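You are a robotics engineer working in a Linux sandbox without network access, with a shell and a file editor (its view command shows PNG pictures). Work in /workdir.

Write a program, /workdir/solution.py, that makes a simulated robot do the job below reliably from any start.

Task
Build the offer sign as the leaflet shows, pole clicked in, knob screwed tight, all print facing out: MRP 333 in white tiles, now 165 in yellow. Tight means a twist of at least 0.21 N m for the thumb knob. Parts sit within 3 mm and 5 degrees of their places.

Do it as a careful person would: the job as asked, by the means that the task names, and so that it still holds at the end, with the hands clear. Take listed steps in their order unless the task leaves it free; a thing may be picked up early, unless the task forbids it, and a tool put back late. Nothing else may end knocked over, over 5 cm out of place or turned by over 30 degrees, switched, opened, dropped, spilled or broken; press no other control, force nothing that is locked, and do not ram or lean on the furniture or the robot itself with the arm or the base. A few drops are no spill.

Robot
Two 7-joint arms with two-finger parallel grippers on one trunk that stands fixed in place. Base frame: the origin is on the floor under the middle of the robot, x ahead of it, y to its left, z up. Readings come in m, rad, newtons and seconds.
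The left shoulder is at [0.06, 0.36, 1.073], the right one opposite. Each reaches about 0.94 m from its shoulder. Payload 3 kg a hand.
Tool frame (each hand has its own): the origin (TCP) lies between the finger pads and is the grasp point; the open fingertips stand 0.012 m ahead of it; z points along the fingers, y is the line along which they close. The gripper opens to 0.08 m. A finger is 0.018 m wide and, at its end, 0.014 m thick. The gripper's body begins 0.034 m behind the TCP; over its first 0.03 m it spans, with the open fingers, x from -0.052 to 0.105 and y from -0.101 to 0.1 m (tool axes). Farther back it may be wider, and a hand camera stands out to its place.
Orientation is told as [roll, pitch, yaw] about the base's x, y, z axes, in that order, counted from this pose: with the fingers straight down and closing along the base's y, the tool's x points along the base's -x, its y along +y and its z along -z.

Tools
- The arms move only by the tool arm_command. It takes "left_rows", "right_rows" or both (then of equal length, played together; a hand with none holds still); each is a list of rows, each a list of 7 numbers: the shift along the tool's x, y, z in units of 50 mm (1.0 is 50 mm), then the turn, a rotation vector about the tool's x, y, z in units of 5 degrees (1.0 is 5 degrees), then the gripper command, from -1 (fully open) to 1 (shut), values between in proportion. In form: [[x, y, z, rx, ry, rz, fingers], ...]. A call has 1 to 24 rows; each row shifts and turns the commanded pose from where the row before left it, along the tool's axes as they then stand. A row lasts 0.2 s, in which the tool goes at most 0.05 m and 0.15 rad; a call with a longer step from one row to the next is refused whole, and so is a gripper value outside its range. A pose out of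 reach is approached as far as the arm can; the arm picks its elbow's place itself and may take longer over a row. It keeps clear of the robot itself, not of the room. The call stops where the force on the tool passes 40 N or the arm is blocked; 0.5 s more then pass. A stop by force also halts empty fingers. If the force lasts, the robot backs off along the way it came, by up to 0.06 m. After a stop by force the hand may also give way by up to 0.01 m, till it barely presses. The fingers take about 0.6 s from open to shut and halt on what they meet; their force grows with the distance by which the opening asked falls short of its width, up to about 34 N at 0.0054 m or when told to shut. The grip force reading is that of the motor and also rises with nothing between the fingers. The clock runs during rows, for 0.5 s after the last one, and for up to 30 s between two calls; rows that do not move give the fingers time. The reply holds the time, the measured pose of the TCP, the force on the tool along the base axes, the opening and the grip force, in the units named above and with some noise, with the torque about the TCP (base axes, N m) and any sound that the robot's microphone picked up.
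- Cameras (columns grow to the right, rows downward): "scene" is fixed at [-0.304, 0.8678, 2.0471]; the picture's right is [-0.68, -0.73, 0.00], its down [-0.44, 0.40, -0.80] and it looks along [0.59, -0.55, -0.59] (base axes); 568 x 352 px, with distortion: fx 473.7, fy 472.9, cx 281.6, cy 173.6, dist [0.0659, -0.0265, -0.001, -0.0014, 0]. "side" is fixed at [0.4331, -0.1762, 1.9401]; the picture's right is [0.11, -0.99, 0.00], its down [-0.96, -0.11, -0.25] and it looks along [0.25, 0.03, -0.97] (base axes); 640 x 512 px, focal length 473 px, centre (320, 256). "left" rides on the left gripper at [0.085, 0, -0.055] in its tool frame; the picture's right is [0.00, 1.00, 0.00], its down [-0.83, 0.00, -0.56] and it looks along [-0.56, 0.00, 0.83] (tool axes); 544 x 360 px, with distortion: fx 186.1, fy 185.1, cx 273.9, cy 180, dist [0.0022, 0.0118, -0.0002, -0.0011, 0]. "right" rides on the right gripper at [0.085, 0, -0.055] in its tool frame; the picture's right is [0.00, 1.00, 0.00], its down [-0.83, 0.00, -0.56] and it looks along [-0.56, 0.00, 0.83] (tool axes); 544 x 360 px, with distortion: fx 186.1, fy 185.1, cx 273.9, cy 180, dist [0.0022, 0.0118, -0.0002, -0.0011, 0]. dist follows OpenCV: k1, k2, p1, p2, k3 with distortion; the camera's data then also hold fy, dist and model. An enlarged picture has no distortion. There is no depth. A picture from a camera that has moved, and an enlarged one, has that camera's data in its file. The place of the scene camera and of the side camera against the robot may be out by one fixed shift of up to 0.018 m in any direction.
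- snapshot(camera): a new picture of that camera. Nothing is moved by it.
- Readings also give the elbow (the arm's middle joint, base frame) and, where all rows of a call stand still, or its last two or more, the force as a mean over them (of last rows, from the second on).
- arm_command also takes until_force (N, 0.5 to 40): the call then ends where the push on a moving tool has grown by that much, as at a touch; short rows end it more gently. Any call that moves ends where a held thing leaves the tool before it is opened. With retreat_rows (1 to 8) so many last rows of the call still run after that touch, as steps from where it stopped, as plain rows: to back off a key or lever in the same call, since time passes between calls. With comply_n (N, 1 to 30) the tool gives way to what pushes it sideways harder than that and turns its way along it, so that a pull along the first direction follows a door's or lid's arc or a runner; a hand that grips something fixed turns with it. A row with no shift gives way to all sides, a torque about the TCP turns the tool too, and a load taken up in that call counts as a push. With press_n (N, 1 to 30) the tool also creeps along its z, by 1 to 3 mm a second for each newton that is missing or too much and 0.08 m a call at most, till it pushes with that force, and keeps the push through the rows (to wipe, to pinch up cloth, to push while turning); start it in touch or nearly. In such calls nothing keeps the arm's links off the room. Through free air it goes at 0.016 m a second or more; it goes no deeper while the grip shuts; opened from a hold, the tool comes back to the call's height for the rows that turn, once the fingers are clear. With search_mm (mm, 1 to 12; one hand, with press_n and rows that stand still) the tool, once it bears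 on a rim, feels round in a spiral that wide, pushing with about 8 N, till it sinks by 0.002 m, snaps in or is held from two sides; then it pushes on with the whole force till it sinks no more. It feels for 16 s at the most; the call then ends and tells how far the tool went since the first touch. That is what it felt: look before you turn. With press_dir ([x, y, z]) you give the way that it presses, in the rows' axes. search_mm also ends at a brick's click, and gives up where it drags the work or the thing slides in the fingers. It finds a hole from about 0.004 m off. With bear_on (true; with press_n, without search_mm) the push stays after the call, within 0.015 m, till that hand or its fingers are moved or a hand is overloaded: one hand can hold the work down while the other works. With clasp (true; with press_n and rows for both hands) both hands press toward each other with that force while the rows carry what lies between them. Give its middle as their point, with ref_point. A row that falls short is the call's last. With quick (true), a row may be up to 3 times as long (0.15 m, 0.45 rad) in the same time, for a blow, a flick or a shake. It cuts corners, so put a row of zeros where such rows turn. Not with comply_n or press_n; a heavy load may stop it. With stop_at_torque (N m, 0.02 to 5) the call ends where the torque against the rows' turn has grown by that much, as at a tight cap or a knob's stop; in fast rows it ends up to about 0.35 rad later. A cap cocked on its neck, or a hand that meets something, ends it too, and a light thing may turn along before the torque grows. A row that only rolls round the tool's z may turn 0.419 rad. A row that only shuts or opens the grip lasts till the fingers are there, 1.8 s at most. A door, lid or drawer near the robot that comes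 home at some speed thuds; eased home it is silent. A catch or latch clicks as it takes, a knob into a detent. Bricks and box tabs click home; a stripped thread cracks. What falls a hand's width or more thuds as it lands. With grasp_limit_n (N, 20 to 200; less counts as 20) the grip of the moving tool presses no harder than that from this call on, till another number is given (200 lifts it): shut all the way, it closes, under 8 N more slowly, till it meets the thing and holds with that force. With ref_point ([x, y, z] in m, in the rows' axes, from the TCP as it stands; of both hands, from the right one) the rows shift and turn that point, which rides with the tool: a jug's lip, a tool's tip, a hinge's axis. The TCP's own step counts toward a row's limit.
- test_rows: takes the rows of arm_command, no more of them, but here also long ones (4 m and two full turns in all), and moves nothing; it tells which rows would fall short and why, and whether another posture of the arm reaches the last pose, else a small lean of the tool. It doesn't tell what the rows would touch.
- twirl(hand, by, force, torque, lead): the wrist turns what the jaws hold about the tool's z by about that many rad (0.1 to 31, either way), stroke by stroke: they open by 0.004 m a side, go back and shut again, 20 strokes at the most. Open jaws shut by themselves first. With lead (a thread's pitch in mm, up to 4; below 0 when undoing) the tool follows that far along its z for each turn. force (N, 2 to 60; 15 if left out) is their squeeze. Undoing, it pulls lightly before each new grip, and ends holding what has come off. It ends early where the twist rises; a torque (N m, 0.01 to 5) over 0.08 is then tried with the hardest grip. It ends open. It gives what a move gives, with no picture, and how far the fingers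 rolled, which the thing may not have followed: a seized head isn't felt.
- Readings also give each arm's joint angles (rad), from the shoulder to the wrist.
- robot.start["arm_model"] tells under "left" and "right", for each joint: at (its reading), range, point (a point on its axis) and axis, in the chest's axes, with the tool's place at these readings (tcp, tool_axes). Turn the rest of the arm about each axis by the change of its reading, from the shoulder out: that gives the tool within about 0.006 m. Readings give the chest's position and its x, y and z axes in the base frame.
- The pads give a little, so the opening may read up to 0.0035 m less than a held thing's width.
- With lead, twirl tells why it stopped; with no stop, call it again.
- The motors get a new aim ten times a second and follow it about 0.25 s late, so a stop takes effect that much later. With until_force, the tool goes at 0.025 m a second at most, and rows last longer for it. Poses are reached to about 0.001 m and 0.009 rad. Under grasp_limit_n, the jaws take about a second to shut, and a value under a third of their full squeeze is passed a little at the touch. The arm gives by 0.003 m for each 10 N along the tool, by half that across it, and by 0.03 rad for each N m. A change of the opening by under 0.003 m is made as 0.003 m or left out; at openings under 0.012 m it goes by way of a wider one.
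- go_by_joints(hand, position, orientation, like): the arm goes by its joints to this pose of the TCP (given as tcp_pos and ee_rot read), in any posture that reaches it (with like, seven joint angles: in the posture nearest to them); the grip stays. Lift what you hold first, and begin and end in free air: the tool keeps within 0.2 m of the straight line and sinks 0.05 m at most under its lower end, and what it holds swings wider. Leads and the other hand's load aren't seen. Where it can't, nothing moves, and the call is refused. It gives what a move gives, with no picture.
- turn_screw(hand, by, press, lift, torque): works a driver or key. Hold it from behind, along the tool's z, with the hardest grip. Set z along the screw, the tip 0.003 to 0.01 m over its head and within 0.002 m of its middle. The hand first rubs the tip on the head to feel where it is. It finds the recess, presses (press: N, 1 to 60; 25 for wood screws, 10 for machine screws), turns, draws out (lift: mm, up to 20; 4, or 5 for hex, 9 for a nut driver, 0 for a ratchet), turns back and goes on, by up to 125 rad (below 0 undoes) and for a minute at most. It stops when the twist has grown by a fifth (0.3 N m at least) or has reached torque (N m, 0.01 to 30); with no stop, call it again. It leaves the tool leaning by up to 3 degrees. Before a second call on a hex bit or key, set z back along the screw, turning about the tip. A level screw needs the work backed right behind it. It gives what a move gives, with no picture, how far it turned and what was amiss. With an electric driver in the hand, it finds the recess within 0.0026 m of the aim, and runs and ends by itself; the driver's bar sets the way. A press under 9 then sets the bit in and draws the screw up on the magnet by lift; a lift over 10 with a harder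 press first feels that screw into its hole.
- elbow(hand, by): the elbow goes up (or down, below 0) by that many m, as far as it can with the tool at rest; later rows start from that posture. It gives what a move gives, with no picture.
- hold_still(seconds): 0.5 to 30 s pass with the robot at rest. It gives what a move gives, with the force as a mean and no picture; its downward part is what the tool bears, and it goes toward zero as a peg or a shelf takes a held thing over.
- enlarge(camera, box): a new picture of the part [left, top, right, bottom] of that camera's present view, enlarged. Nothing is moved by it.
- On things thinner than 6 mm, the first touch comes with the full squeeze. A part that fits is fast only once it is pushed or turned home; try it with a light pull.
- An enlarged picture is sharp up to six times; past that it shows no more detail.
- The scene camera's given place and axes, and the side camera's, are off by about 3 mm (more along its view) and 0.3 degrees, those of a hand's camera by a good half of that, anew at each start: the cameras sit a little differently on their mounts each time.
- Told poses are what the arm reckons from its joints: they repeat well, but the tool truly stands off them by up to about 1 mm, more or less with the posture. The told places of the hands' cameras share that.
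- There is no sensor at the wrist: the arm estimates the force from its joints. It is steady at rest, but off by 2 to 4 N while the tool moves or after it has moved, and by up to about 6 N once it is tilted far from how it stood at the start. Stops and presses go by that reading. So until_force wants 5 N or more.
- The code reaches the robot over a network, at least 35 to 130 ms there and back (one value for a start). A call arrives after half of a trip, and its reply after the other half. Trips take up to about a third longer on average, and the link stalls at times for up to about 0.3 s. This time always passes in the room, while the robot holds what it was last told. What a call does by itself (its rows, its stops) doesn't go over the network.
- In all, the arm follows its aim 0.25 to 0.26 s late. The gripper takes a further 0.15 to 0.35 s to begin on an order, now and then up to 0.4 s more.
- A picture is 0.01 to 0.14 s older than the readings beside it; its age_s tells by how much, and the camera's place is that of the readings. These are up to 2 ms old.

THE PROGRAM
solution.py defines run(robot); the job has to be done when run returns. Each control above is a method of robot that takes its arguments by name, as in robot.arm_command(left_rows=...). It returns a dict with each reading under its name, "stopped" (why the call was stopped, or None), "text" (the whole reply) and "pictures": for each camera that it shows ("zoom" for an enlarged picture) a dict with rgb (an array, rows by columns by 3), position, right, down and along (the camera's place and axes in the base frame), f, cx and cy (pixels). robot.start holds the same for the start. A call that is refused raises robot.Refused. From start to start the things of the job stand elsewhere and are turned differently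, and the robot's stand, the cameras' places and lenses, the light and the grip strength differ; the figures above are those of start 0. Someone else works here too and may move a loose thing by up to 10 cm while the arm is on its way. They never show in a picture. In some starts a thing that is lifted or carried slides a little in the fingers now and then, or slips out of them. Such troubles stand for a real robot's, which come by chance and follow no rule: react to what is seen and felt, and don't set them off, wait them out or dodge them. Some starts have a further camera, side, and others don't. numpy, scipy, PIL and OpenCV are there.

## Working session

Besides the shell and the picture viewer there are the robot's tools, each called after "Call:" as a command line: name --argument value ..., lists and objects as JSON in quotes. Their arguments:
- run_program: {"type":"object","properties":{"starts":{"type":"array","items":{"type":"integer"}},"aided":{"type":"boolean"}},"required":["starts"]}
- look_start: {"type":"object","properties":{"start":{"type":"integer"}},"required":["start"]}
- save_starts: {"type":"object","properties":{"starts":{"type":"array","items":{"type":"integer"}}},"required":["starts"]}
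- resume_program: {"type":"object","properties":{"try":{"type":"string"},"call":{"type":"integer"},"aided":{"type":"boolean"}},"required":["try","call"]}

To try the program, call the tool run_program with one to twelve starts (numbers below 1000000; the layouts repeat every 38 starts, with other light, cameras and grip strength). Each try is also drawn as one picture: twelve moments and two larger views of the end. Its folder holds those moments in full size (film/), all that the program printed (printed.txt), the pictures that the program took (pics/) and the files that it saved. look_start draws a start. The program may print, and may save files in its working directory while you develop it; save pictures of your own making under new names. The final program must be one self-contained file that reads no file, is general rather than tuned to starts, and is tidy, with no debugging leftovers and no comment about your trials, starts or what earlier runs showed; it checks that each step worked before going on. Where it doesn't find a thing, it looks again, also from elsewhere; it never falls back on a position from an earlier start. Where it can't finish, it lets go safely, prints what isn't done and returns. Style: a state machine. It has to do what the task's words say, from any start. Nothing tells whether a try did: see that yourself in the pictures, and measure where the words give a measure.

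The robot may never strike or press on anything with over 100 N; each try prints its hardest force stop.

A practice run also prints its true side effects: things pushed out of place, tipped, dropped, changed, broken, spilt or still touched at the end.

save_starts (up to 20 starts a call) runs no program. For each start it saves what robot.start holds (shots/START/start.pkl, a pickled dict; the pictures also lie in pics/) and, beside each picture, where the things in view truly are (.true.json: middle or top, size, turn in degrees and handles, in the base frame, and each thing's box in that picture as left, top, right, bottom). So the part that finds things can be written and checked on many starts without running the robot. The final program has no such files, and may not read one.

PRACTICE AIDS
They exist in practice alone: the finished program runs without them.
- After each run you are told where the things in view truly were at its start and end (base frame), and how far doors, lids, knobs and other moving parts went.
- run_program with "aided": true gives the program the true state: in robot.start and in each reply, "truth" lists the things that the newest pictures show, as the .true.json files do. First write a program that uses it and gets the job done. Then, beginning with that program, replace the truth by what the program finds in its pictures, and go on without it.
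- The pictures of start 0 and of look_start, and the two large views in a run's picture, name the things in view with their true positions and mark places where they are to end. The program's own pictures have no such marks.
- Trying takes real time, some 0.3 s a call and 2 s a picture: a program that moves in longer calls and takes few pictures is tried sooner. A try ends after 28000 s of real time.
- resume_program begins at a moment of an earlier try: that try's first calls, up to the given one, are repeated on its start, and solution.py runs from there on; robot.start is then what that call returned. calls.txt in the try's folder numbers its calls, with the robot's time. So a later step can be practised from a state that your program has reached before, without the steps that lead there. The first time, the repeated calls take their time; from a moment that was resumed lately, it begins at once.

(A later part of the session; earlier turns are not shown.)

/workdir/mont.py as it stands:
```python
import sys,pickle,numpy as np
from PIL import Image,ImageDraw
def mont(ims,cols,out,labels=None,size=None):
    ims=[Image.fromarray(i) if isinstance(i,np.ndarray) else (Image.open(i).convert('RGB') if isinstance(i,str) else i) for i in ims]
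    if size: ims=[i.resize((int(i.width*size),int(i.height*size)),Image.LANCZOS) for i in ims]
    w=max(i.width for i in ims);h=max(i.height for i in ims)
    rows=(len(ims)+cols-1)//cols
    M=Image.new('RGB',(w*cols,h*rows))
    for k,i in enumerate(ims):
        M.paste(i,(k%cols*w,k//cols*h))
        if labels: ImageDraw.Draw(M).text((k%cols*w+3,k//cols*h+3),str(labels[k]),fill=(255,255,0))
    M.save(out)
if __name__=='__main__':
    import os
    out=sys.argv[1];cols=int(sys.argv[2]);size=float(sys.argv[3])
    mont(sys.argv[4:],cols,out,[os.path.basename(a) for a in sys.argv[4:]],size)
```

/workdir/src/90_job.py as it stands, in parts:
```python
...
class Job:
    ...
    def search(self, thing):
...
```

Call:
run_program --starts '[43,49,54,56,69,41,50,57,61,66,44,45]' --aided true

```text
start 43: the program ran to its end; ended at 1006 s after 453 calls; force stops 0; side effects: none; picture: runs/032_start43/film.png
truly, at the start (base frame, m): sign foot middle [0.74, -0.008, 0.9], turned -90.0 degrees; sign frame middle [0.763, -0.296, 0.944], turned 85.0 degrees; name plate middle [0.648, -0.231, 0.906], turned -97.0 degrees; offer disc middle [0.654, -0.343, 0.929], turned -97.0 degrees; white number three tile middle [0.652, 0.399, 0.905], turned -90.0 degrees; white number three tile middle [0.652, 0.285, 0.905], turned -90.0 degrees; white number three tile middle [0.652, 0.171, 0.905], turned -90.0 degrees; yellow number one tile middle [0.708, 0.285, 0.914], turned -90.0 degrees; yellow number six tile middle [0.708, 0.171, 0.914], turned -90.0 degrees; yellow number five tile middle [0.708, 0.399, 0.914], turned -90.0 degrees; sign pole middle [0.778, -0.437, 0.974], turned -97.0 degrees; thumb knob middle [0.681, -0.221, 0.896],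 turned 79.0 degrees; white number eight tile middle [0.652, 0.342, 0.905], turned -90.0 degrees; white number two tile middle [0.652, 0.228, 0.905], turned -90.0 degrees; yellow number seven tile middle [0.708, 0.342, 0.914], turned -90.0 degrees; number tile holder middle [0.68, 0.285, 0.887], turned -90.0 degrees
truly, at the end (base frame, m): sign foot middle [0.641, -0.011, 0.9], turned -90.0 degrees; sign frame middle [0.652, -0.01, 1.003], turned -90.0 degrees; name plate middle [0.648, -0.231, 0.906], turned -97.0 degrees; offer disc middle [0.654, -0.343, 0.929], turned -97.0 degrees; white number three tile middle [0.652, 0.399, 0.905], turned -90.0 degrees; white number three tile middle [0.652, 0.285, 0.905], turned -90.0 degrees; white number three tile middle [0.652, 0.171, 0.905], turned -90.0 degrees; yellow number one tile middle [0.616, 0.009, 0.977], turned -90.0 degrees; yellow number six tile middle [0.604, 0.234, 0.896], turned -92.0 degrees; yellow number five tile middle [0.708, 0.399, 0.914], turned -90.0 degrees; sign pole middle [0.683, -0.01, 0.979], turned -90.0 degrees; thumb knob middle [0.683, -0.01, 1.073], turned 16.0 degrees; white number eight tile middle [0.652, 0.342, 0.905], turned -90.0 degrees; yellow number seven tile middle [0.708, 0.342, 0.914], turned -90.0 degrees
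truly, parts that move: spray bottle trigger turns from 0 (shut) to 20 (open) degrees: -0 at the start, -0 to -0 on the way, -0 at the end
Setback: the left arm was stopped: stopped in row 10 (left hand): the held thing left the tool; the commanded pose is now the measured one.
The yellow tile is nowhere to be seen.
Not done: yellow 6 in the now row; yellow 5 in the now row; white 3 in the MRP row; white 3 in the MRP row; white 3 in the MRP row; name plate in the frame; disc in the frame.

start 49: the program ran to its end; ended at 249 s after 135 calls; force stops 0; side effects: none; picture: runs/032_start49/film.png
truly, at the start (base frame, m): sign foot middle [0.717, -0.109, 0.9], turned -95.0 degrees; sign frame middle [0.849, -0.421, 0.943], turned 2.0 degrees; name plate middle [0.645, -0.305, 0.906], turned -90.0 degrees; offer disc middle [0.665, -0.415, 0.929], turned -90.0 degrees; white number three tile middle [0.652, 0.299, 0.905], turned -90.0 degrees; white number three tile middle [0.652, 0.185, 0.905], turned -90.0 degrees; white number three tile middle [0.652, 0.071, 0.905], turned -90.0 degrees; yellow number one tile middle [0.708, 0.185, 0.914], turned -90.0 degrees; yellow number six tile middle [0.708, 0.071, 0.914], turned -90.0 degrees; yellow number five tile middle [0.708, 0.299, 0.914], turned -90.0 degrees; sign pole middle [0.8, -0.493, 0.974], turned -90.0 degrees; thumb knob middle [0.644, -0.58, 0.888], turned -152.0 degrees; white number two tile middle [0.652, 0.128, 0.905], turned -90.0 degrees; white number eight tile middle [0.652, 0.242, 0.905], turned -90.0 degrees; yellow number eight tile middle [0.708, 0.128, 0.914], turned -90.0 degrees; yellow number seven tile middle [0.708, 0.242, 0.914], turned -90.0 degrees
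truly, at the end (base frame, m): sign foot middle [0.717, -0.109, 0.9], turned -95.0 degrees; sign frame middle [0.849, -0.421, 0.943], turned 2.0 degrees; name plate middle [0.645, -0.305, 0.906], turned -90.0 degrees; offer disc middle [0.665, -0.415, 0.929], turned -90.0 degrees; white number three tile middle [0.652, 0.299, 0.905], turned -90.0 degrees; white number three tile middle [0.652, 0.185, 0.905], turned -90.0 degrees; white number three tile middle [0.652, 0.071, 0.905], turned -90.0 degrees; yellow number one tile middle [0.708, 0.185, 0.914], turned -90.0 degrees; yellow number six tile middle [0.708, 0.071, 0.914], turned -90.0 degrees; yellow number five tile middle [0.708, 0.299, 0.914], turned -90.0 degrees; sign pole middle [0.759, -0.113, 0.979], turned -95.0 degrees; thumb knob middle [0.644, -0.58, 0.888], turned -152.0 degrees
truly, parts that move: spray bottle trigger turns from 0 (shut) to 20 (open) degrees: -0 at the start, -0 to -0 on the way, -0 at the end
Setback: no hand can bring the frame to its place.
Setback: no hand can bring the frame to its place.
Setback: no hand can bring the frame to its place.
Setback: no hand can bring the frame to its place.
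Setback: no hand can bring the frame to its place.
Setback: no hand can bring the frame to its place.
Setback: no hand can bring the frame to its place.
Setback: no hand can bring the frame to its place.
Setback: no hand can bring the frame to its place.
Not done: frame on the pole; knob screwed tight; yellow 1 in the now row; yellow 6 in the now row; yellow 5 in the now row; white 3 in the MRP row; white 3 in the MRP row; white 3 in the MRP row; name plate in the frame; disc in the frame.

start 54: the program ran to its end; ended at 819 s after 462 calls; force stops 0; side effects: none; picture: runs/032_start54/film.png
truly, at the start (base frame, m): sign foot middle [0.766, -0.12, 0.9], turned -87.0 degrees; sign frame middle [0.814, -0.353, 0.944], turned -90.0 degrees; name plate middle [0.695, -0.305, 0.906], turned -90.0 degrees; offer disc middle [0.715, -0.415, 0.929], turned -90.0 degrees; white number three tile middle [0.702, 0.299, 0.905], turned -90.0 degrees; white number three tile middle [0.702, 0.185, 0.905], turned -90.0 degrees; white number three tile middle [0.702, 0.071, 0.905], turned -90.0 degrees; yellow number one tile middle [0.758, 0.185, 0.914], turned -90.0 degrees; yellow number six tile middle [0.758, 0.071, 0.914], turned -90.0 degrees; yellow number five tile middle [0.758, 0.299, 0.914], turned -90.0 degrees; sign pole middle [0.85, -0.493, 0.974], turned -90.0 degrees; thumb knob middle [0.925, -0.459, 0.888], turned -80.0 degrees; white number eight tile middle [0.702, 0.242, 0.905], turned -90.0 degrees; sign parts holder middle [0.77, -0.375, 0.895], turned -90.0 degrees; white number two tile middle [0.702, 0.128, 0.905], turned -90.0 degrees; yellow number seven tile middle [0.758, 0.242, 0.914], turned -90.0 degrees
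truly, at the end (base frame, m): sign foot middle [0.734, -0.121, 0.9], turned -88.0 degrees; sign frame middle [0.745, -0.121, 1.003], turned -88.0 degrees; name plate middle [0.754, -0.077, 1.071], turned -88.0 degrees; offer disc middle [0.758, -0.187, 1.094], turned -88.0 degrees; white number three tile middle [0.732, -0.126, 1.028], turned -88.0 degrees; white number three tile middle [0.734, -0.164, 1.028], turned -88.0 degrees; white number three tile middle [0.735, -0.202, 1.028], turned -88.0 degrees; yellow number one tile middle [0.707, -0.104, 0.977], turned -88.0 degrees; yellow number six tile middle [0.709, -0.152, 0.977], turned -88.0 degrees; yellow number five tile middle [0.711, -0.2, 0.977], turned -88.0 degrees; sign pole middle [0.776, -0.119, 0.979], turned -88.0 degrees; thumb knob middle [0.776, -0.119, 1.073], turned -105.0 degrees
The sign is built.

start 56: the program ran to its end; ended at 223 s after 140 calls; force stops 0; side effects: none; picture: runs/032_start56/film.png
truly, at the start (base frame, m): sign foot middle [0.669, 0.091, 0.9], turned -97.0 degrees; sign frame middle [0.837, 0.072, 0.936], turned 103.0 degrees; name plate middle [0.585, -0.139, 0.906], turned -89.0 degrees; offer disc middle [0.607, -0.249, 0.929], turned -89.0 degrees; white number three tile middle [0.602, 0.499, 0.905], turned -90.0 degrees; white number three tile middle [0.602, 0.385, 0.905], turned -90.0 degrees; white number three tile middle [0.602, 0.271, 0.905], turned -90.0 degrees; yellow number one tile middle [0.658, 0.385, 0.914], turned -90.0 degrees; yellow number six tile middle [0.658, 0.271, 0.914], turned -90.0 degrees; yellow number five tile middle [0.658, 0.499, 0.914], turned -90.0 degrees; sign pole middle [0.744, -0.324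, 0.974], turned -89.0 degrees; thumb knob middle [0.712, -0.265, 0.896], turned -2.0 degrees; white number two tile middle [0.602, 0.328, 0.905], turned -90.0 degrees; sign parts holder middle [0.661, -0.207, 0.895], turned -89.0 degrees; yellow number eight tile middle [0.658, 0.328, 0.914], turned -90.0 degrees; white number eight tile middle [0.602, 0.442, 0.905], turned -90.0 degrees
truly, at the end (base frame, m): sign foot middle [0.669, 0.091, 0.9], turned -97.0 degrees; sign frame middle [0.837, 0.072, 0.936], turned 103.0 degrees; name plate middle [0.585, -0.139, 0.906], turned -89.0 degrees; offer disc middle [0.607, -0.249, 0.929], turned -89.0 degrees; white number three tile middle [0.602, 0.499, 0.905], turned -90.0 degrees; white number three tile middle [0.602, 0.385, 0.905], turned -90.0 degrees; white number three tile middle [0.602, 0.271, 0.905], turned -90.0 degrees; yellow number one tile middle [0.658, 0.385, 0.914], turned -90.0 degrees; yellow number six tile middle [0.658, 0.271, 0.914], turned -90.0 degrees; yellow number five tile middle [0.658, 0.499, 0.914], turned -90.0 degrees; sign pole middle [0.738, -0.174, 0.892], turned 25.0 degrees; thumb knob middle [0.712, -0.265, 0.896], turned -2.0 degrees; white number eight tile middle [0.602, 0.442, 0.905], turned -90.0 degrees; yellow number seven tile middle [0.658, 0.442, 0.914], turned -90.0 degrees; white number two tile middle [0.602, 0.328, 0.905], turned -90.0 degrees; number tile holder middle [0.63, 0.385, 0.887], turned -90.0 degrees
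Setback: the right arm was stopped: stopped in row 3 (right hand): the held thing left the tool; the commanded pose is now the measured one.
Setback: the right arm was stopped: stopped in row 5 (right hand): the held thing left the tool; the commanded pose is now the measured one.
Setback: no hand can bring the pole to its place.
Setback: no hand can bring the pole to its place.
Setback: no hand can bring the pole to its place.
Setback: no hand can bring the pole to its place.
Setback: no hand can bring the pole to its place.
Setback: no hand can bring the pole to its place.
Setback: no hand can bring the pole to its place.
Not done: pole clicked into the foot; frame on the pole; knob screwed tight; yellow 1 in the now row; yellow 6 in the now row; yellow 5 in the now row; white 3 in the MRP row; white 3 in the MRP row; white 3 in the MRP row; name plate in the frame; disc in the frame.

start 69: the program ran to its end; ended at 838 s after 484 calls; force stops 0; side effects: none; picture: runs/032_start69/film.png
truly, at the start (base frame, m): sign foot middle [0.723, 0.038, 0.9], turned -82.0 degrees; sign frame middle [0.766, -0.238, 0.944], turned -93.0 degrees; name plate middle [0.65, -0.183, 0.906], turned -93.0 degrees; offer disc middle [0.663, -0.294, 0.929], turned -93.0 degrees; white number three tile middle [0.652, 0.449, 0.905], turned -90.0 degrees; white number three tile middle [0.652, 0.335, 0.905], turned -90.0 degrees; white number three tile middle [0.652, 0.221, 0.905], turned -90.0 degrees; yellow number one tile middle [0.708, 0.335, 0.914], turned -90.0 degrees; yellow number six tile middle [0.708, 0.221, 0.914], turned -90.0 degrees; yellow number five tile middle [0.708, 0.449, 0.914], turned -90.0 degrees; sign pole middle [0.793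, -0.38, 0.974], turned -93.0 degrees; thumb knob middle [0.73, -0.447, 0.888], turned -176.0 degrees; sign parts holder middle [0.72, -0.257, 0.895], turned -93.0 degrees; white number two tile middle [0.652, 0.278, 0.905], turned -90.0 degrees; yellow number eight tile middle [0.708, 0.278, 0.914], turned -90.0 degrees; sponge middle [0.885, -0.16, 0.892]
truly, at the end (base frame, m): sign foot middle [0.704, 0.039, 0.9], turned -82.0 degrees; sign frame middle [0.714, 0.041, 1.003], turned -82.0 degrees; name plate middle [0.719, 0.086, 1.071], turned -82.0 degrees; offer disc middle [0.734, -0.024, 1.094], turned -81.0 degrees; white number three tile middle [0.702, 0.033, 1.028], turned -82.0 degrees; white number three tile middle [0.707, -0.004, 1.028], turned -82.0 degrees; white number three tile middle [0.713, -0.041, 1.028], turned -82.0 degrees; yellow number one tile middle [0.675, 0.054, 0.977], turned -82.0 degrees; yellow number six tile middle [0.681, 0.007, 0.977], turned -82.0 degrees; yellow number five tile middle [0.688, -0.041, 0.977], turned -82.0 degrees; sign pole middle [0.745, 0.045, 0.979], turned -82.0 degrees; thumb knob middle [0.745, 0.045, 1.073], turned -145.0 degrees; white number eight tile middle [0.652, 0.392, 0.905], turned -90.0 degrees; yellow number seven tile middle [0.708, 0.392, 0.914], turned -90.0 degrees; white number two tile middle [0.653, 0.278, 0.905], turned -90.0 degrees; number tile holder middle [0.681, 0.335, 0.887], turned -90.0 degrees
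truly, parts that move: spray bottle trigger turns from 0 (shut) to 20 (open) degrees: -0 at the start, -0 to -0 on the way, -0 at the end
The sign is built.

start 41: the program ran to its end; ended at 857 s after 492 calls; force stops 0; side effects: none; picture: runs/032_start41/film.png
truly, at the start (base frame, m): sign foot middle [0.776, -0.02, 0.9], turned -86.0 degrees; sign frame middle [0.814, -0.253, 0.944], turned -90.0 degrees; name plate middle [0.695, -0.205, 0.906], turned -90.0 degrees; offer disc middle [0.715, -0.315, 0.929], turned -90.0 degrees; white number three tile middle [0.702, 0.399, 0.905], turned -90.0 degrees; white number three tile middle [0.702, 0.285, 0.905], turned -90.0 degrees; white number three tile middle [0.702, 0.171, 0.905], turned -90.0 degrees; yellow number one tile middle [0.758, 0.285, 0.914], turned -90.0 degrees; yellow number six tile middle [0.758, 0.171, 0.914], turned -90.0 degrees; yellow number five tile middle [0.758, 0.399, 0.914], turned -90.0 degrees; sign pole middle [0.85, -0.393, 0.974], turned -90.0 degrees; thumb knob middle [0.696, -0.474, 0.888], turned -43.0 degrees; white number two tile middle [0.702, 0.228, 0.905], turned -90.0 degrees; white number eight tile middle [0.702, 0.342, 0.905], turned -90.0 degrees; yellow number eight tile middle [0.758, 0.228, 0.914], turned -90.0 degrees; number tile holder middle [0.73, 0.285, 0.887], turned -90.0 degrees
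truly, at the end (base frame, m): sign foot middle [0.689, -0.022, 0.9], turned -86.0 degrees; sign frame middle [0.7, -0.021, 1.003], turned -86.0 degrees; name plate middle [0.708, 0.024, 1.071], turned -86.0 degrees; offer disc middle [0.715, -0.085, 1.094], turned -85.0 degrees; white number three tile middle [0.687, -0.027, 1.028], turned -86.0 degrees; white number three tile middle [0.69, -0.064, 1.028], turned -86.0 degrees; white number three tile middle [0.692, -0.103, 1.028], turned -86.0 degrees; yellow number one tile middle [0.661, -0.005, 0.977], turned -86.0 degrees; yellow number six tile middle [0.665, -0.052, 0.977], turned -86.0 degrees; yellow number five tile middle [0.668, -0.101, 0.977], turned -86.0 degrees; sign pole middle [0.731, -0.019, 0.979], turned -86.0 degrees; thumb knob middle [0.731, -0.019, 1.073], turned -53.0 degrees; white number eight tile middle [0.7, 0.342, 0.905], turned -91.0 degrees
truly, parts that move: spray bottle trigger turns from 0 (shut) to 20 (open) degrees: -0 at the start, -0 to -0 on the way, -0 at the end
The sign is built.

start 50: the program ran to its end; ended at 970 s after 551 calls; force stops 0; side effects: none; picture: runs/032_start50/film.png
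truly, at the start (base frame, m): sign foot middle [0.786, 0.039, 0.9], turned -91.0 degrees; sign frame middle [0.818, -0.197, 0.944], turned -93.0 degrees; name plate middle [0.702, -0.143, 0.906], turned -93.0 degrees; offer disc middle [0.716, -0.254, 0.929], turned -93.0 degrees; white number three tile middle [0.702, 0.449, 0.905], turned -90.0 degrees; white number three tile middle [0.702, 0.335, 0.905], turned -90.0 degrees; white number three tile middle [0.702, 0.221, 0.905], turned -90.0 degrees; yellow number one tile middle [0.758, 0.335, 0.914], turned -90.0 degrees; yellow number six tile middle [0.758, 0.221, 0.914], turned -90.0 degrees; yellow number five tile middle [0.758, 0.449, 0.914], turned -90.0 degrees; sign pole middle [0.847, -0.338, 0.974], turned -93.0 degrees; thumb knob middle [0.873, -0.422, 0.888], turned 12.0 degrees; white number two tile middle [0.702, 0.278, 0.905], turned -90.0 degrees; white number eight tile middle [0.702, 0.392, 0.905], turned -90.0 degrees; yellow number eight tile middle [0.758, 0.278, 0.914], turned -90.0 degrees; yellow number seven tile middle [0.758, 0.392, 0.914], turned -90.0 degrees
truly, at the end (base frame, m): sign foot middle [0.701, 0.041, 0.9], turned -91.0 degrees; sign frame middle [0.712, 0.041, 1.003], turned -91.0 degrees; name plate middle [0.723, 0.085, 1.071], turned -91.0 degrees; offer disc middle [0.659, -0.253, 0.884], turned -89.0 degrees; white number three tile middle [0.699, 0.036, 1.028], turned -91.0 degrees; white number three tile middle [0.698, -0.002, 1.028], turned -91.0 degrees; white number three tile middle [0.697, -0.04, 1.028], turned -91.0 degrees; yellow number one tile middle [0.675, 0.061, 0.977], turned -91.0 degrees; yellow number six tile middle [0.674, 0.012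, 0.977], turned -91.0 degrees; yellow number five tile middle [0.673, -0.035, 0.977], turned -91.0 degrees; sign pole middle [0.743, 0.04, 0.979], turned -91.0 degrees; thumb knob middle [0.743, 0.04, 1.073], turned 5.0 degrees; white number eight tile middle [0.702, 0.391, 0.905], turned -90.0 degrees
truly, parts that move: spray bottle trigger turns from 0 (shut) to 20 (open) degrees: -0 at the start, -0 to -0 on the way, -0 at the end
Setback: the right arm was stopped: stopped in row 4 (right hand): the held thing left the tool; the commanded pose is now the measured one.
Setback: no hand can bring the disc to its place.
Setback: no hand can bring the disc to its place.
Setback: no hand can bring the disc to its place.
Setback: no hand can bring the disc to its place.
Setback: no hand can bring the disc to its place.
Setback: no hand can bring the disc to its place.
Setback: no hand can bring the disc to its place.
Setback: no hand can bring the disc to its place.
Not done: disc in the frame.

start 57: the program ran to its end; ended at 324 s after 214 calls; force stops 0; side effects: none; picture: runs/032_start57/film.png
truly, at the start (base frame, m): sign foot middle [0.768, 0.033, 0.9], turned -92.0 degrees; sign frame middle [0.814, -0.203, 0.944], turned -90.0 degrees; name plate middle [0.695, -0.155, 0.906], turned -90.0 degrees; offer disc middle [0.715, -0.265, 0.929], turned -90.0 degrees; white number three tile middle [0.702, 0.449, 0.905], turned -90.0 degrees; white number three tile middle [0.702, 0.335, 0.905], turned -90.0 degrees; white number three tile middle [0.702, 0.221, 0.905], turned -90.0 degrees; yellow number one tile middle [0.758, 0.335, 0.914], turned -90.0 degrees; yellow number six tile middle [0.758, 0.221, 0.914], turned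 -90.0 degrees; yellow number five tile middle [0.758, 0.449, 0.914], turned -90.0 degrees; sign pole middle [0.85, -0.343, 0.974], turned -90.0 degrees; thumb knob middle [0.96, -0.359, 0.888], turned -66.0 degrees; white number two tile middle [0.702, 0.278, 0.905], turned -90.0 degrees; white number eight tile middle [0.702, 0.392, 0.905], turned -90.0 degrees; yellow number eight tile middle [0.758, 0.278, 0.914], turned -90.0 degrees; number tile holder middle [0.73, 0.335, 0.887], turned -90.0 degrees
truly, at the end (base frame, m): sign foot middle [0.706, 0.053, 0.9], turned -92.0 degrees; sign frame middle [0.717, 0.053, 1.002], turned -92.0 degrees; name plate middle [0.691, -0.152, 0.906], turned -92.0 degrees; offer disc middle [0.705, -0.262, 0.93], turned -92.0 degrees; white number three tile middle [0.702, 0.449, 0.905], turned -90.0 degrees; white number three tile middle [0.702, 0.335, 0.905], turned -90.0 degrees; white number three tile middle [0.702, 0.221, 0.905], turned -90.0 degrees; yellow number one tile middle [0.758, 0.335, 0.914], turned -90.0 degrees; yellow number six tile middle [0.758, 0.221, 0.914], turned -90.0 degrees; yellow number five tile middle [0.758, 0.449, 0.914], turned -90.0 degrees; sign pole middle [0.748, 0.052, 0.979], turned -92.0 degrees; thumb knob middle [0.96, -0.359, 0.888], turned -66.0 degrees; white number eight tile middle [0.702, 0.392, 0.905], turned -90.0 degrees
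truly, parts that move: spray bottle trigger turns from 0 (shut) to 20 (open) degrees: -0 at the start, -0 to -0 on the way, -0 at the end
Setback: the right arm fell short.
Setback: the right arm was stopped: stopped in row 1 (right hand): the arm was blocked (forearm on something outside); the commanded pose is now the measured one.
Setback: the right arm fell short.
Setback: the right arm fell short.
Setback: the right arm fell short.
Setback: the right arm fell short.
Setback: the right arm was stopped: stopped in row 2 (right hand): the arm was blocked (forearm on something outside); the commanded pose is now the measured one.
Setback: the right arm was stopped: stopped in row 2 (right hand): the arm was blocked (forearm on something outside); the commanded pose is now the measured one.
Setback: the right arm was stopped: stopped in row 2 (right hand): the arm was blocked (forearm on something outside); the commanded pose is now the measured one.
Not done: knob screwed tight; yellow 1 in the now row; yellow 6 in the now row; yellow 5 in the now row; white 3 in the MRP row; white 3 in the MRP row; white 3 in the MRP row; name plate in the frame; disc in the frame.

start 61: the program ran to its end; ended at 865 s after 514 calls; force stops 0; side effects: none; picture: runs/032_start61/film.png
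truly, at the start (base frame, m): sign foot middle [0.772, -0.016, 0.9], turned -89.0 degrees; sign frame middle [0.814, -0.253, 0.944], turned -90.0 degrees; name plate middle [0.695, -0.205, 0.906], turned -90.0 degrees; offer disc middle [0.715, -0.315, 0.929], turned -90.0 degrees; white number three tile middle [0.702, 0.399, 0.905], turned -90.0 degrees; white number three tile middle [0.702, 0.285, 0.905], turned -90.0 degrees; white number three tile middle [0.702, 0.171, 0.905], turned -90.0 degrees; yellow number one tile middle [0.758, 0.285, 0.914], turned -90.0 degrees; yellow number six tile middle [0.758, 0.171, 0.914], turned -90.0 degrees; yellow number five tile middle [0.758, 0.399, 0.914], turned -90.0 degrees; sign pole middle [0.85, -0.393, 0.974], turned -90.0 degrees; thumb knob middle [0.646, -0.487, 0.888], turned -23.0 degrees; white number two tile middle [0.702, 0.228, 0.905], turned -90.0 degrees; white number eight tile middle [0.702, 0.342, 0.905], turned -90.0 degrees; number tile holder middle [0.73, 0.285, 0.887], turned -90.0 degrees; yellow number eight tile middle [0.758, 0.228, 0.914], turned -90.0 degrees
truly, at the end (base frame, m): sign foot middle [0.689, -0.022, 0.9], turned -89.0 degrees; sign frame middle [0.7, -0.021, 1.003], turned -90.0 degrees; name plate middle [0.711, 0.023, 1.071], turned -90.0 degrees; offer disc middle [0.711, -0.088, 1.094], turned -90.0 degrees; white number three tile middle [0.686, -0.026, 1.028], turned -90.0 degrees; white number three tile middle [0.686, -0.064, 1.028], turned -90.0 degrees; white number three tile middle [0.687, -0.102, 1.028], turned -90.0 degrees; yellow number one tile middle [0.663, -0.002, 0.977], turned -90.0 degrees; yellow number six tile middle [0.662, -0.049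, 0.977], turned -90.0 degrees; yellow number five tile middle [0.661, -0.098, 0.977], turned -90.0 degrees; sign pole middle [0.731, -0.021, 0.979], turned -90.0 degrees; thumb knob middle [0.731, -0.021, 1.073], turned -39.0 degrees; white number eight tile middle [0.702, 0.342, 0.905], turned -90.0 degrees
truly, parts that move: spray bottle trigger turns from 0 (shut) to 20 (open) degrees: -0 at the start, -0 to -0 on the way, -0 at the end
The sign is built.

start 66: the program ran to its end; ended at 901 s after 510 calls; force stops 0; side effects: none; picture: runs/032_start66/film.png
truly, at the start (base frame, m): sign foot middle [0.754, -0.007, 0.9], turned -85.0 degrees; sign frame middle [0.81, -0.245, 0.944], turned -90.0 degrees; name plate middle [0.691, -0.197, 0.906], turned -90.0 degrees; offer disc middle [0.712, -0.307, 0.929], turned -90.0 degrees; white number three tile middle [0.702, 0.399, 0.905], turned -90.0 degrees; white number three tile middle [0.702, 0.285, 0.905], turned -90.0 degrees; white number three tile middle [0.702, 0.171, 0.905], turned -90.0 degrees; yellow number one tile middle [0.758, 0.285, 0.914], turned -90.0 degrees; yellow number six tile middle [0.758, 0.171, 0.914], turned -90.0 degrees; yellow number five tile middle [0.758, 0.399, 0.914], turned -90.0 degrees; sign pole middle [0.847, -0.384, 0.974], turned -90.0 degrees; thumb knob middle [0.806, -0.485, 0.888], turned -56.0 degrees; white number eight tile middle [0.702, 0.342, 0.905], turned -90.0 degrees; white number two tile middle [0.702, 0.228, 0.905], turned -90.0 degrees; yellow number seven tile middle [0.758, 0.342, 0.914], turned -90.0 degrees; number tile holder middle [0.73, 0.285, 0.887], turned -90.0 degrees
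truly, at the end (base frame, m): sign foot middle [0.694, -0.027, 0.9], turned -85.0 degrees; sign frame middle [0.704, -0.026, 1.003], turned -85.0 degrees; name plate middle [0.711, 0.02, 1.071], turned -85.0 degrees; offer disc middle [0.72, -0.09, 1.094], turned -85.0 degrees; white number three tile middle [0.692, -0.032, 1.028], turned -85.0 degrees; white number three tile middle [0.696, -0.07, 1.028], turned -85.0 degrees; white number three tile middle [0.699, -0.107, 1.028], turned -85.0 degrees; yellow number one tile middle [0.666, -0.01, 0.977], turned -85.0 degrees; yellow number six tile middle [0.67, -0.058, 0.977], turned -85.0 degrees; yellow number five tile middle [0.675, -0.106, 0.977], turned -85.0 degrees; sign pole middle [0.736, -0.023, 0.979], turned -85.0 degrees; thumb knob middle [0.736, -0.023, 1.073], turned -64.0 degrees; white number eight tile middle [0.702, 0.342, 0.905], turned -90.0 degrees
truly, parts that move: spray bottle trigger turns from 0 (shut) to 20 (open) degrees: -0 at the start, -0 to -0 on the way, -0 at the end
The sign is built.

start 44: the program ran to its end; ended at 803 s after 460 calls; force stops 0; side effects: none; picture: runs/032_start44/film.png
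truly, at the start (base frame, m): sign foot middle [0.709, 0.092, 0.9], turned -103.0 degrees; sign frame middle [0.764, -0.153, 0.944], turned -90.0 degrees; name plate middle [0.645, -0.105, 0.906], turned -90.0 degrees; offer disc middle [0.665, -0.215, 0.929], turned -90.0 degrees; white number three tile middle [0.652, 0.499, 0.905], turned -90.0 degrees; white number three tile middle [0.652, 0.385, 0.905], turned -90.0 degrees; white number three tile middle [0.652, 0.271, 0.905], turned -90.0 degrees; yellow number one tile middle [0.708, 0.385, 0.914], turned -90.0 degrees; yellow number six tile middle [0.708, 0.271, 0.914], turned -90.0 degrees; yellow number five tile middle [0.708, 0.499, 0.914], turned -90.0 degrees; sign pole middle [0.8, -0.293, 0.974], turned -90.0 degrees; thumb knob middle [0.905, -0.2, 0.888], turned -132.0 degrees; sign parts holder middle [0.72, -0.175, 0.895], turned -90.0 degrees; white number two tile middle [0.652, 0.328, 0.905], turned -90.0 degrees; sponge middle [0.885, -0.11, 0.892]; price card middle [0.966, -0.305, 1.215], turned -90.0 degrees
truly, at the end (base frame, m): sign foot middle [0.673, 0.093, 0.9], turned -103.0 degrees; sign frame middle [0.683, 0.09, 1.003], turned -102.0 degrees; name plate middle [0.703, 0.13, 1.071], turned -102.0 degrees; offer disc middle [0.679, 0.023, 1.094], turned -103.0 degrees; white number three tile middle [0.669, 0.087, 1.028], turned -102.0 degrees; white number three tile middle [0.662, 0.051, 1.028], turned -102.0 degrees; white number three tile middle [0.654, 0.014, 1.028], turned -102.0 degrees; yellow number one tile middle [0.651, 0.116, 0.977], turned -102.0 degrees; yellow number six tile middle [0.641, 0.069, 0.977], turned -102.0 degrees; yellow number five tile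 middle [0.631, 0.022, 0.977], turned -102.0 degrees; sign pole middle [0.714, 0.083, 0.979], turned -102.0 degrees; thumb knob middle [0.714, 0.083, 1.073], turned -153.0 degrees; white number eight tile middle [0.652, 0.442, 0.905], turned -90.0 degrees; white number two tile middle [0.652, 0.328, 0.905], turned -90.0 degrees; yellow number seven tile middle [0.708, 0.442, 0.914], turned -90.0 degrees; number tile holder middle [0.68, 0.385, 0.887], turned -90.0 degrees
truly, parts that move: spray bottle trigger turns from 0 (shut) to 20 (open) degrees: -0 at the start, -0 to -0 on the way, -0 at the end
The sign is built.

start 45: the program ran to its end; ended at 717 s after 401 calls; force stops 0; side effects: none; picture: runs/032_start45/film.png
truly, at the start (base frame, m): sign foot middle [0.683, 0.031, 0.9], turned -83.0 degrees; sign frame middle [0.714, -0.203, 0.944], turned -90.0 degrees; name plate middle [0.595, -0.155, 0.906], turned -90.0 degrees; offer disc middle [0.615, -0.265, 0.929], turned -90.0 degrees; white number three tile middle [0.602, 0.449, 0.905], turned -90.0 degrees; white number three tile middle [0.602, 0.335, 0.905], turned -90.0 degrees; white number three tile middle [0.602, 0.221, 0.905], turned -90.0 degrees; yellow number one tile middle [0.658, 0.335, 0.914], turned -90.0 degrees; yellow number six tile middle [0.658, 0.221, 0.914], turned -90.0 degrees; yellow number five tile middle [0.658, 0.449, 0.914], turned -90.0 degrees; sign pole middle [0.75, -0.343, 0.974], turned -90.0 degrees; thumb knob middle [0.555, -0.335, 0.888], turned 99.0 degrees; white number two tile middle [0.602, 0.278, 0.905], turned -90.0 degrees; yellow number eight tile middle [0.658, 0.278, 0.914], turned -90.0 degrees; sign parts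 holder middle [0.67, -0.225, 0.895], turned -90.0 degrees; white number eight tile middle [0.602, 0.392, 0.905], turned -90.0 degrees
truly, at the end (base frame, m): sign foot middle [0.683, 0.031, 0.9], turned -83.0 degrees; sign frame middle [0.694, 0.033, 1.003], turned -83.0 degrees; name plate middle [0.7, 0.078, 1.071], turned -83.0 degrees; offer disc middle [0.712, -0.031, 1.094], turned -83.0 degrees; white number three tile middle [0.682, 0.026, 1.028], turned -83.0 degrees; white number three tile middle [0.686, -0.012, 1.028], turned -84.0 degrees; white number three tile middle [0.69, -0.05, 1.028], turned -83.0 degrees; yellow number one tile middle [0.655, 0.047, 0.977], turned -83.0 degrees; yellow number six tile middle [0.661, 0.0, 0.977], turned -83.0 degrees; yellow number five tile middle [0.666, -0.048, 0.977], turned -83.0 degrees; sign pole middle [0.725, 0.036, 0.979], turned -83.0 degrees; thumb knob middle [0.725, 0.036, 1.073], turned 97.0 degrees; white number eight tile middle [0.602, 0.392, 0.905], turned -90.0 degrees; yellow number seven tile middle [0.658, 0.392, 0.914], turned -90.0 degrees; white number two tile middle [0.602, 0.278, 0.905], turned -90.0 degrees; number tile holder middle [0.63, 0.335, 0.887], turned -90.0 degrees
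truly, parts that move: spray bottle trigger turns from 0 (shut) to 20 (open) degrees: -0 at the start, -0 to -0 on the way, -0 at the end
The sign is built.
```

```bash
cd /workdir
for s in 56 50 43; do echo == $s; grep -n -B9 -A14 -m1 "SETBACK" runs/032_start$s/log.txt | cut -c1-175; done
```

```text
== 56
28-      look_for knob True 0.63  err [-0.3 -0.5 -0.1] h-97 tilt0
29-#43 87s/287s approach right pole  lean 20 cost 0.22 -> foot
30-      o015 fit pole 0.64 moved [ 1.2  0.6 -0.7] 0.7deg  err [ 1.2  0.3 -0. ] h1 tilt0 
31-      o016 fit pole 0.66 moved [ 0.4 -0.  -0.2] 0.3deg  err [ 1.6  0.3 -0.2] h1 tilt0 
32-#48 95s/292s grasp 
33-      gap 16.0
34-#55 103s/299s carry 
35-       right arm_command #56 ['stopped in row 3 (right hand): the held thing left the tool;'] [0.5, -1.4, -2.6] 0.0
36-      go failed right [ 710.7   86.  1096.6] miss [  29.8 -360.8    0.6] 8.0deg spare 39 twist -90 swing [ -2.4 -19.9   0. ] q [0.34, 0.24, -0.22, 1.81, 0.02, 0.75, 0.1]
37:   SETBACK the right arm was stopped: stopped in row 3 (right hand): the held thing left the tool; the commanded pose is now the measured one 
38-#56 104s/301s recover 
39-#62 112s/308s search pole
40-      o017 fit pole 0.17 moved [-0.7 -1.5 -2.2] 2.2deg  err [-33.8 408.4   0.6] h-6 tilt0 FAILED
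41-      o018 fit pole 0.61 moved [ 1.4 -0.  -1.3] 0.9deg  err [ 1.3 -0.4 -1.7] h0 tilt0 
42-#66 118s/314s approach right pole  lean 20 cost 0.22 -> foot
43-      o019 fit pole 0.62 moved [ 0.8  0.6 -0.5] 0.7deg  err [ 0.7  0.2 -0.8] h1 tilt0 
44-      o020 fit pole 0.64 moved [ 0.3  0.  -0.2] 0.3deg  err [ 1.1  0.3 -1. ] h1 tilt0 
45-#71 122s/318s grasp 
46-      gap 16.0
47-#79 131s/326s carry 
48-       right arm_command #80 ['stopped in row 5 (right hand): the held thing left the tool;'] [-0.3, -1.0, -2.2] 0.0
49-      go failed right [ 711.7   85.9 1095.8] miss [  24.5 -295.6    1.3] 7.0deg spare 38 twist -90 swing [ -2.4 -19.9   0. ] q [0.49, 0.27, -0.28, 1.77, -0.02, 0.78, 0.24]
50-   SETBACK the right arm was stopped: stopped in row 5 (right hand): the held thing left the tool; the commanded pose is now the measured one 
51-#80 133s/329s recover 
== 50
259-      misfit 0.5 0.7 0.7
260-#470 850s/1269s approach right disc  lean 18 cost 0.19 -> frame
261-      o099 fit disc 0.84 moved [-0.3 -0.3  0.4] 0.8deg  err [-0.2  0.1  1.5] h-0 tilt0 
262-      o100 fit disc 0.74 moved [ 0.8 -0.1 -0. ] 1.3deg  err [0.6 0.  1.5] h-2 tilt0 
263-#476 860s/1276s grasp 
264-      gap 4.1
265-#484 868s/1284s carry 
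266-       right arm_command #485 ['stopped in row 4 (right hand): the held thing left the tool;'] [-0.8, 0.1, 0.6] 0.0
267-      go failed right [ 721.5  -31.4 1148.7] miss [  -6.1 -227.4  -83.6] 4.1deg spare 43 twist 22 swing [18.  -0.3  0. ] q [0.84, 0.48, -0.92, 1.66, 0.74, 1.23, -1.78]
268:   SETBACK the right arm was stopped: stopped in row 4 (right hand): the held thing left the tool; the commanded pose is now the measured one 
269-#485 870s/1285s recover 
270-#491 877s/1290s search disc
271-      o101 fit disc 0.13 moved [-0.3  0.6 -4.4] 0.6deg  err [ 62.3 227.3 205. ] h-2 tilt99 FAILED
272-      o102 fit disc 0.15 moved [-0.7  0.4 -5.8] 1.5deg  err [56.4 -0.2 40.2] h-4 tilt99 FAILED
273-      o103 find disc 0.53 [704.0 -251.3 886.0] h1.5 t90.0  err [-0.5  0.4  2. ] h1 tilt99 3s
274-      o104 find disc 0.39 [702.4 -250.9 886.0] h1.6 t90.0  err [-2.   0.9  2. ] h1 tilt99 2s
275-      look_for disc True 0.67  err [-1.1  0.5  2.9] h0 tilt99
276-   SETBACK no hand can bring the disc to its place 
277-#499 888s/1308s recover 
278-#501 893s/1310s search disc
279-      o105 find disc 0.42 [702.1 -251.4 886.0] h1.2 t90.0  err [-2.3  0.7  2. ] h0 tilt99 3s
280-      o106 find disc 0.38 [702.5 -251.4 886.0] h1.5 t90.0  err [-2.   0.4  2. ] h1 tilt99 2s
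281-      look_for disc True 0.67  err [-1.2  0.5  3. ] h0 tilt99
282-   SETBACK no hand can bring the disc to its place 
== 43
157-#275 633s/1109s release 
158-#277 636s/1112s approach left yellow tile 6 lean 28 cost 0.01 -> frame
159-      o063 fit yellow tile 0.85 moved [-1.2 -0.2 -0.7] 0.4deg  err [-0.9 -1.  -0.2] h-0 tilt1 
160-      o064 fit yellow tile 0.84 moved [ 0.3 -0.2  0.2] 0.1deg  err [-0.6 -1.2 -0. ] h-0 tilt1 
161-#284 649s/1121s grasp 
162-      gap 38.9
163-#292 657s/1128s carry 
164-       left arm_command #293 ['heard: thud', 'stopped in row 10 (left hand): the held thing left the tool;'] [0.0, 1.4, 1.4] 0.0
165-      go failed left [ 611.   -39.1 1043.3] miss [-25.4 158.1  -0.4] 1.1deg spare 184 twist 85 swing [ -0.5 -28.    0. ] q [0.37, -0.03, 0.06, 2.33, -0.5, 0.43, 0.83]
166:   SETBACK the left arm was stopped: stopped in row 10 (left hand): the held thing left the tool; the commanded pose is now the measured one 
167-#293 660s/1131s recover 
168-#297 664s/1133s search yellow tile
169-      o065 fit yellow tile 0.18 moved [2.1 2.4 4.3] 2.2deg  err [  0.6 -45.8   4.1] h-3 tilt2 FAILED
170-      o066 fit yellow tile 0.14 moved [ 0.4 -0.8 -1.7] 1.7deg  err [ 0.7 56.4 -0.2] h-1 tilt0 FAILED
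171-      o067 find yellow tile 0.16 [647.1 268.5 885.9] h83.4 t90.0  err [ 39.5   4.2 -10.1] h85 tilt90 3s
172-      o068 find yellow tile 0.19 [590.4 269.9 877.9] h92.7 t90.0  err [-12.2   5.4 -18.1] h95 tilt90 3s
173-      o069 find yellow tile 0.36 [591.8 265.8 877.9] h-90.2 t90.0  err [-12.3   1.3 -18.1] h-88 tilt90 3s
174-      look_for yellow tile False 0.39  err [-12.5  -0.2 -17.3] h-88 tilt90
175-      o070 find yellow tile 0.26 [592.2 203.0 877.9] h-89.3 t90.0  err [-12.2  -0.5 -18.1] h-87 tilt90 2s
176-      o071 find yellow tile 0.29 [616.2 208.6 885.9] h92.3 t90.0  err [ 11.    5.1 -10.1] h94 tilt90 3s
177-      look_for yellow tile False 0.31  err [10.7  5.1 -9.9] h94 tilt90
178-      o072 find yellow tile 0.24 [591.7 263.4 877.9] h90.5 t90.0  err [-12.   -1.1 -18.1] h93 tilt90 3s
179-      o073 find yellow tile 0.19 [608.5 196.6 885.9] h-107.4 t90.0  err [ 13.6  -8.3 -10.1] h-105 tilt90 3s
180-      find yellow tile nothing
```

```bash
cd /workdir && sed -n 51,66p runs/032_start56/log.txt | cut -c1-175; ls runs/032_start56/*.jpg | sed -n 20,26p; python3 mont.py v/m.png 3 1.0 runs/032_start43/o069* runs/032_start43/o071* runs/032_start50/o104* runs/032_start56/o024* runs/032_start56/o025* runs/032_start50/o103*; grep -c "" runs/032_start*/log.txt; grep -h "held" runs/032_*/log.txt | awk '{print}' | python3 -c "
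import sys,re
for l in sys.stdin:
    m=re.search(r'moved \[([^\]]*)\] ([\d.]+)deg',l)
    if m:
        v=[float(x) for x in m[1].split()]
        if sum(x*x for x in v)**.5>2.5 or float(m[2])>2.5: print(l.rstrip()[:150])
"
```

```text
#80 133s/329s recover 
#86 140s/334s search pole
      o021 fit pole 0.17 moved [-0.8 -1.3 -2.2] 2.9deg  err [-27.9 258.7  83.6] h-120 tilt90 FAILED
      o022 fit pole 0.14 moved [-0.2  1.7  5.4] 1.1deg  err [   5.8 -148.7   88.1] h-113 tilt90 FAILED
      o023 find pole 0.77 [739.8 -265.4 892.0] h-89.0 t90.0  err [ 0.3 -0.9  0. ] h156 tilt90 15s
      o024 find pole 0.76 [739.8 -265.5 892.0] h-89.0 t90.0  err [ 0.2 -1.   0. ] h156 tilt90 5s
      look_for pole True 0.78  err [ 0.7 -0.8 -0.8] h156 tilt90
   SETBACK no hand can bring the pole to its place 
#95 154s/368s recover 
#97 158s/370s search pole
      o025 find pole 0.67 [739.4 -264.9 892.0] h-89.0 t90.0  err [-0.2 -0.4  0. ] h156 tilt90 10s
      o026 find pole 0.74 [739.8 -265.2 892.0] h-89.0 t90.0  err [ 0.2 -0.7  0. ] h156 tilt90 7s
      look_for pole True 0.77  err [ 0.7 -0.8 -0.9] h156 tilt90
   SETBACK no hand can bring the pole to its place 
#102 164s/393s recover 
#104 169s/395s search pole
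runs/032_start56/o020_pole.jpg
runs/032_start56/o021_pole.jpg
runs/032_start56/o022_pole.jpg
runs/032_start56/o023_find_pole.jpg
runs/032_start56/o024_find_pole.jpg
runs/032_start56/o025_find_pole.jpg
runs/032_start56/o026_find_pole.jpg
runs/032_start41/log.txt:286
runs/032_start43/log.txt:240
runs/032_start44/log.txt:263
runs/032_start45/log.txt:237
runs/032_start49/log.txt:101
runs/032_start50/log.txt:321
runs/032_start54/log.txt:265
runs/032_start56/log.txt:97
runs/032_start57/log.txt:145
runs/032_start61/log.txt:288
runs/032_start66/log.txt:287
runs/032_start69/log.txt:276
      o048 held yellow tile 1 0.34/0.81 moved [-0.1 -0.1 -5. ] 1.0deg  err [-0.9 -0.4  0.5] h0 tilt0
      o065 held yellow tile 1 0.33/0.81 moved [-0.5  0.1 -5.2] 2.0deg  err [-1.7  0.2  1.2] h0 tilt1
      o071 held white tile 1 0.71/0.77 moved [-0.2  0.  -1.9] 3.2deg  err [-1.6 -0.4  1.3] h-0 tilt0
      o077 held white tile 1 0.73/0.77 moved [-0.3 -0.2 -2.3] 3.8deg  err [-2.3 -0.2  0.9] h-0 tilt1
      o025 held pole 2 0.54/0.55 moved [ 1.9  4.2 -0.6] 1.3deg  err [1.5 2.7 0.9] h-0 tilt0
      o066 held yellow tile 1 0.32/0.84 moved [-1.7  0.2 -5.1] 0.7deg  err [0.2 0.6 1.7] h0 tilt0
      o072 held white tile 1 0.74/0.79 moved [-0.8 -0.1 -0. ] 3.7deg  err [-0.8  0.7  1.7] h0 tilt1
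      o095 held disc 2 0.50/0.50 moved [-0.7  3.5 -0.3] 1.0deg  err [-1.3  2.7 -0.4] h1 tilt0
      o071 held white tile 1 0.81/0.87 moved [-0.2  0.   0.3] 2.7deg  err [-0.6 -0.1  1.2] h-0 tilt1
      o059 held yellow tile 1 0.33/0.88 moved [-0.2 -0.3 -5.7] 0.7deg  err [-0.2 -0.4  1.1] h0 tilt1
      o077 held white tile 1 0.82/0.86 moved [-0.2 -0.3 -2.1] 2.6deg  err [-1.5 -0.4  1. ] h0 tilt0
      o039 held knob 2 0.53/0.62 moved [ 2.2 -1.1  1.7] 6.2deg  err [ 0.9 -0.5  1.5] h-75 tilt0
      o076 held white tile 1 0.45/0.84 moved [ 0.4  0.1 -3.4] 1.4deg  err [-0.9  0.6  0.4] h-0 tilt1
```

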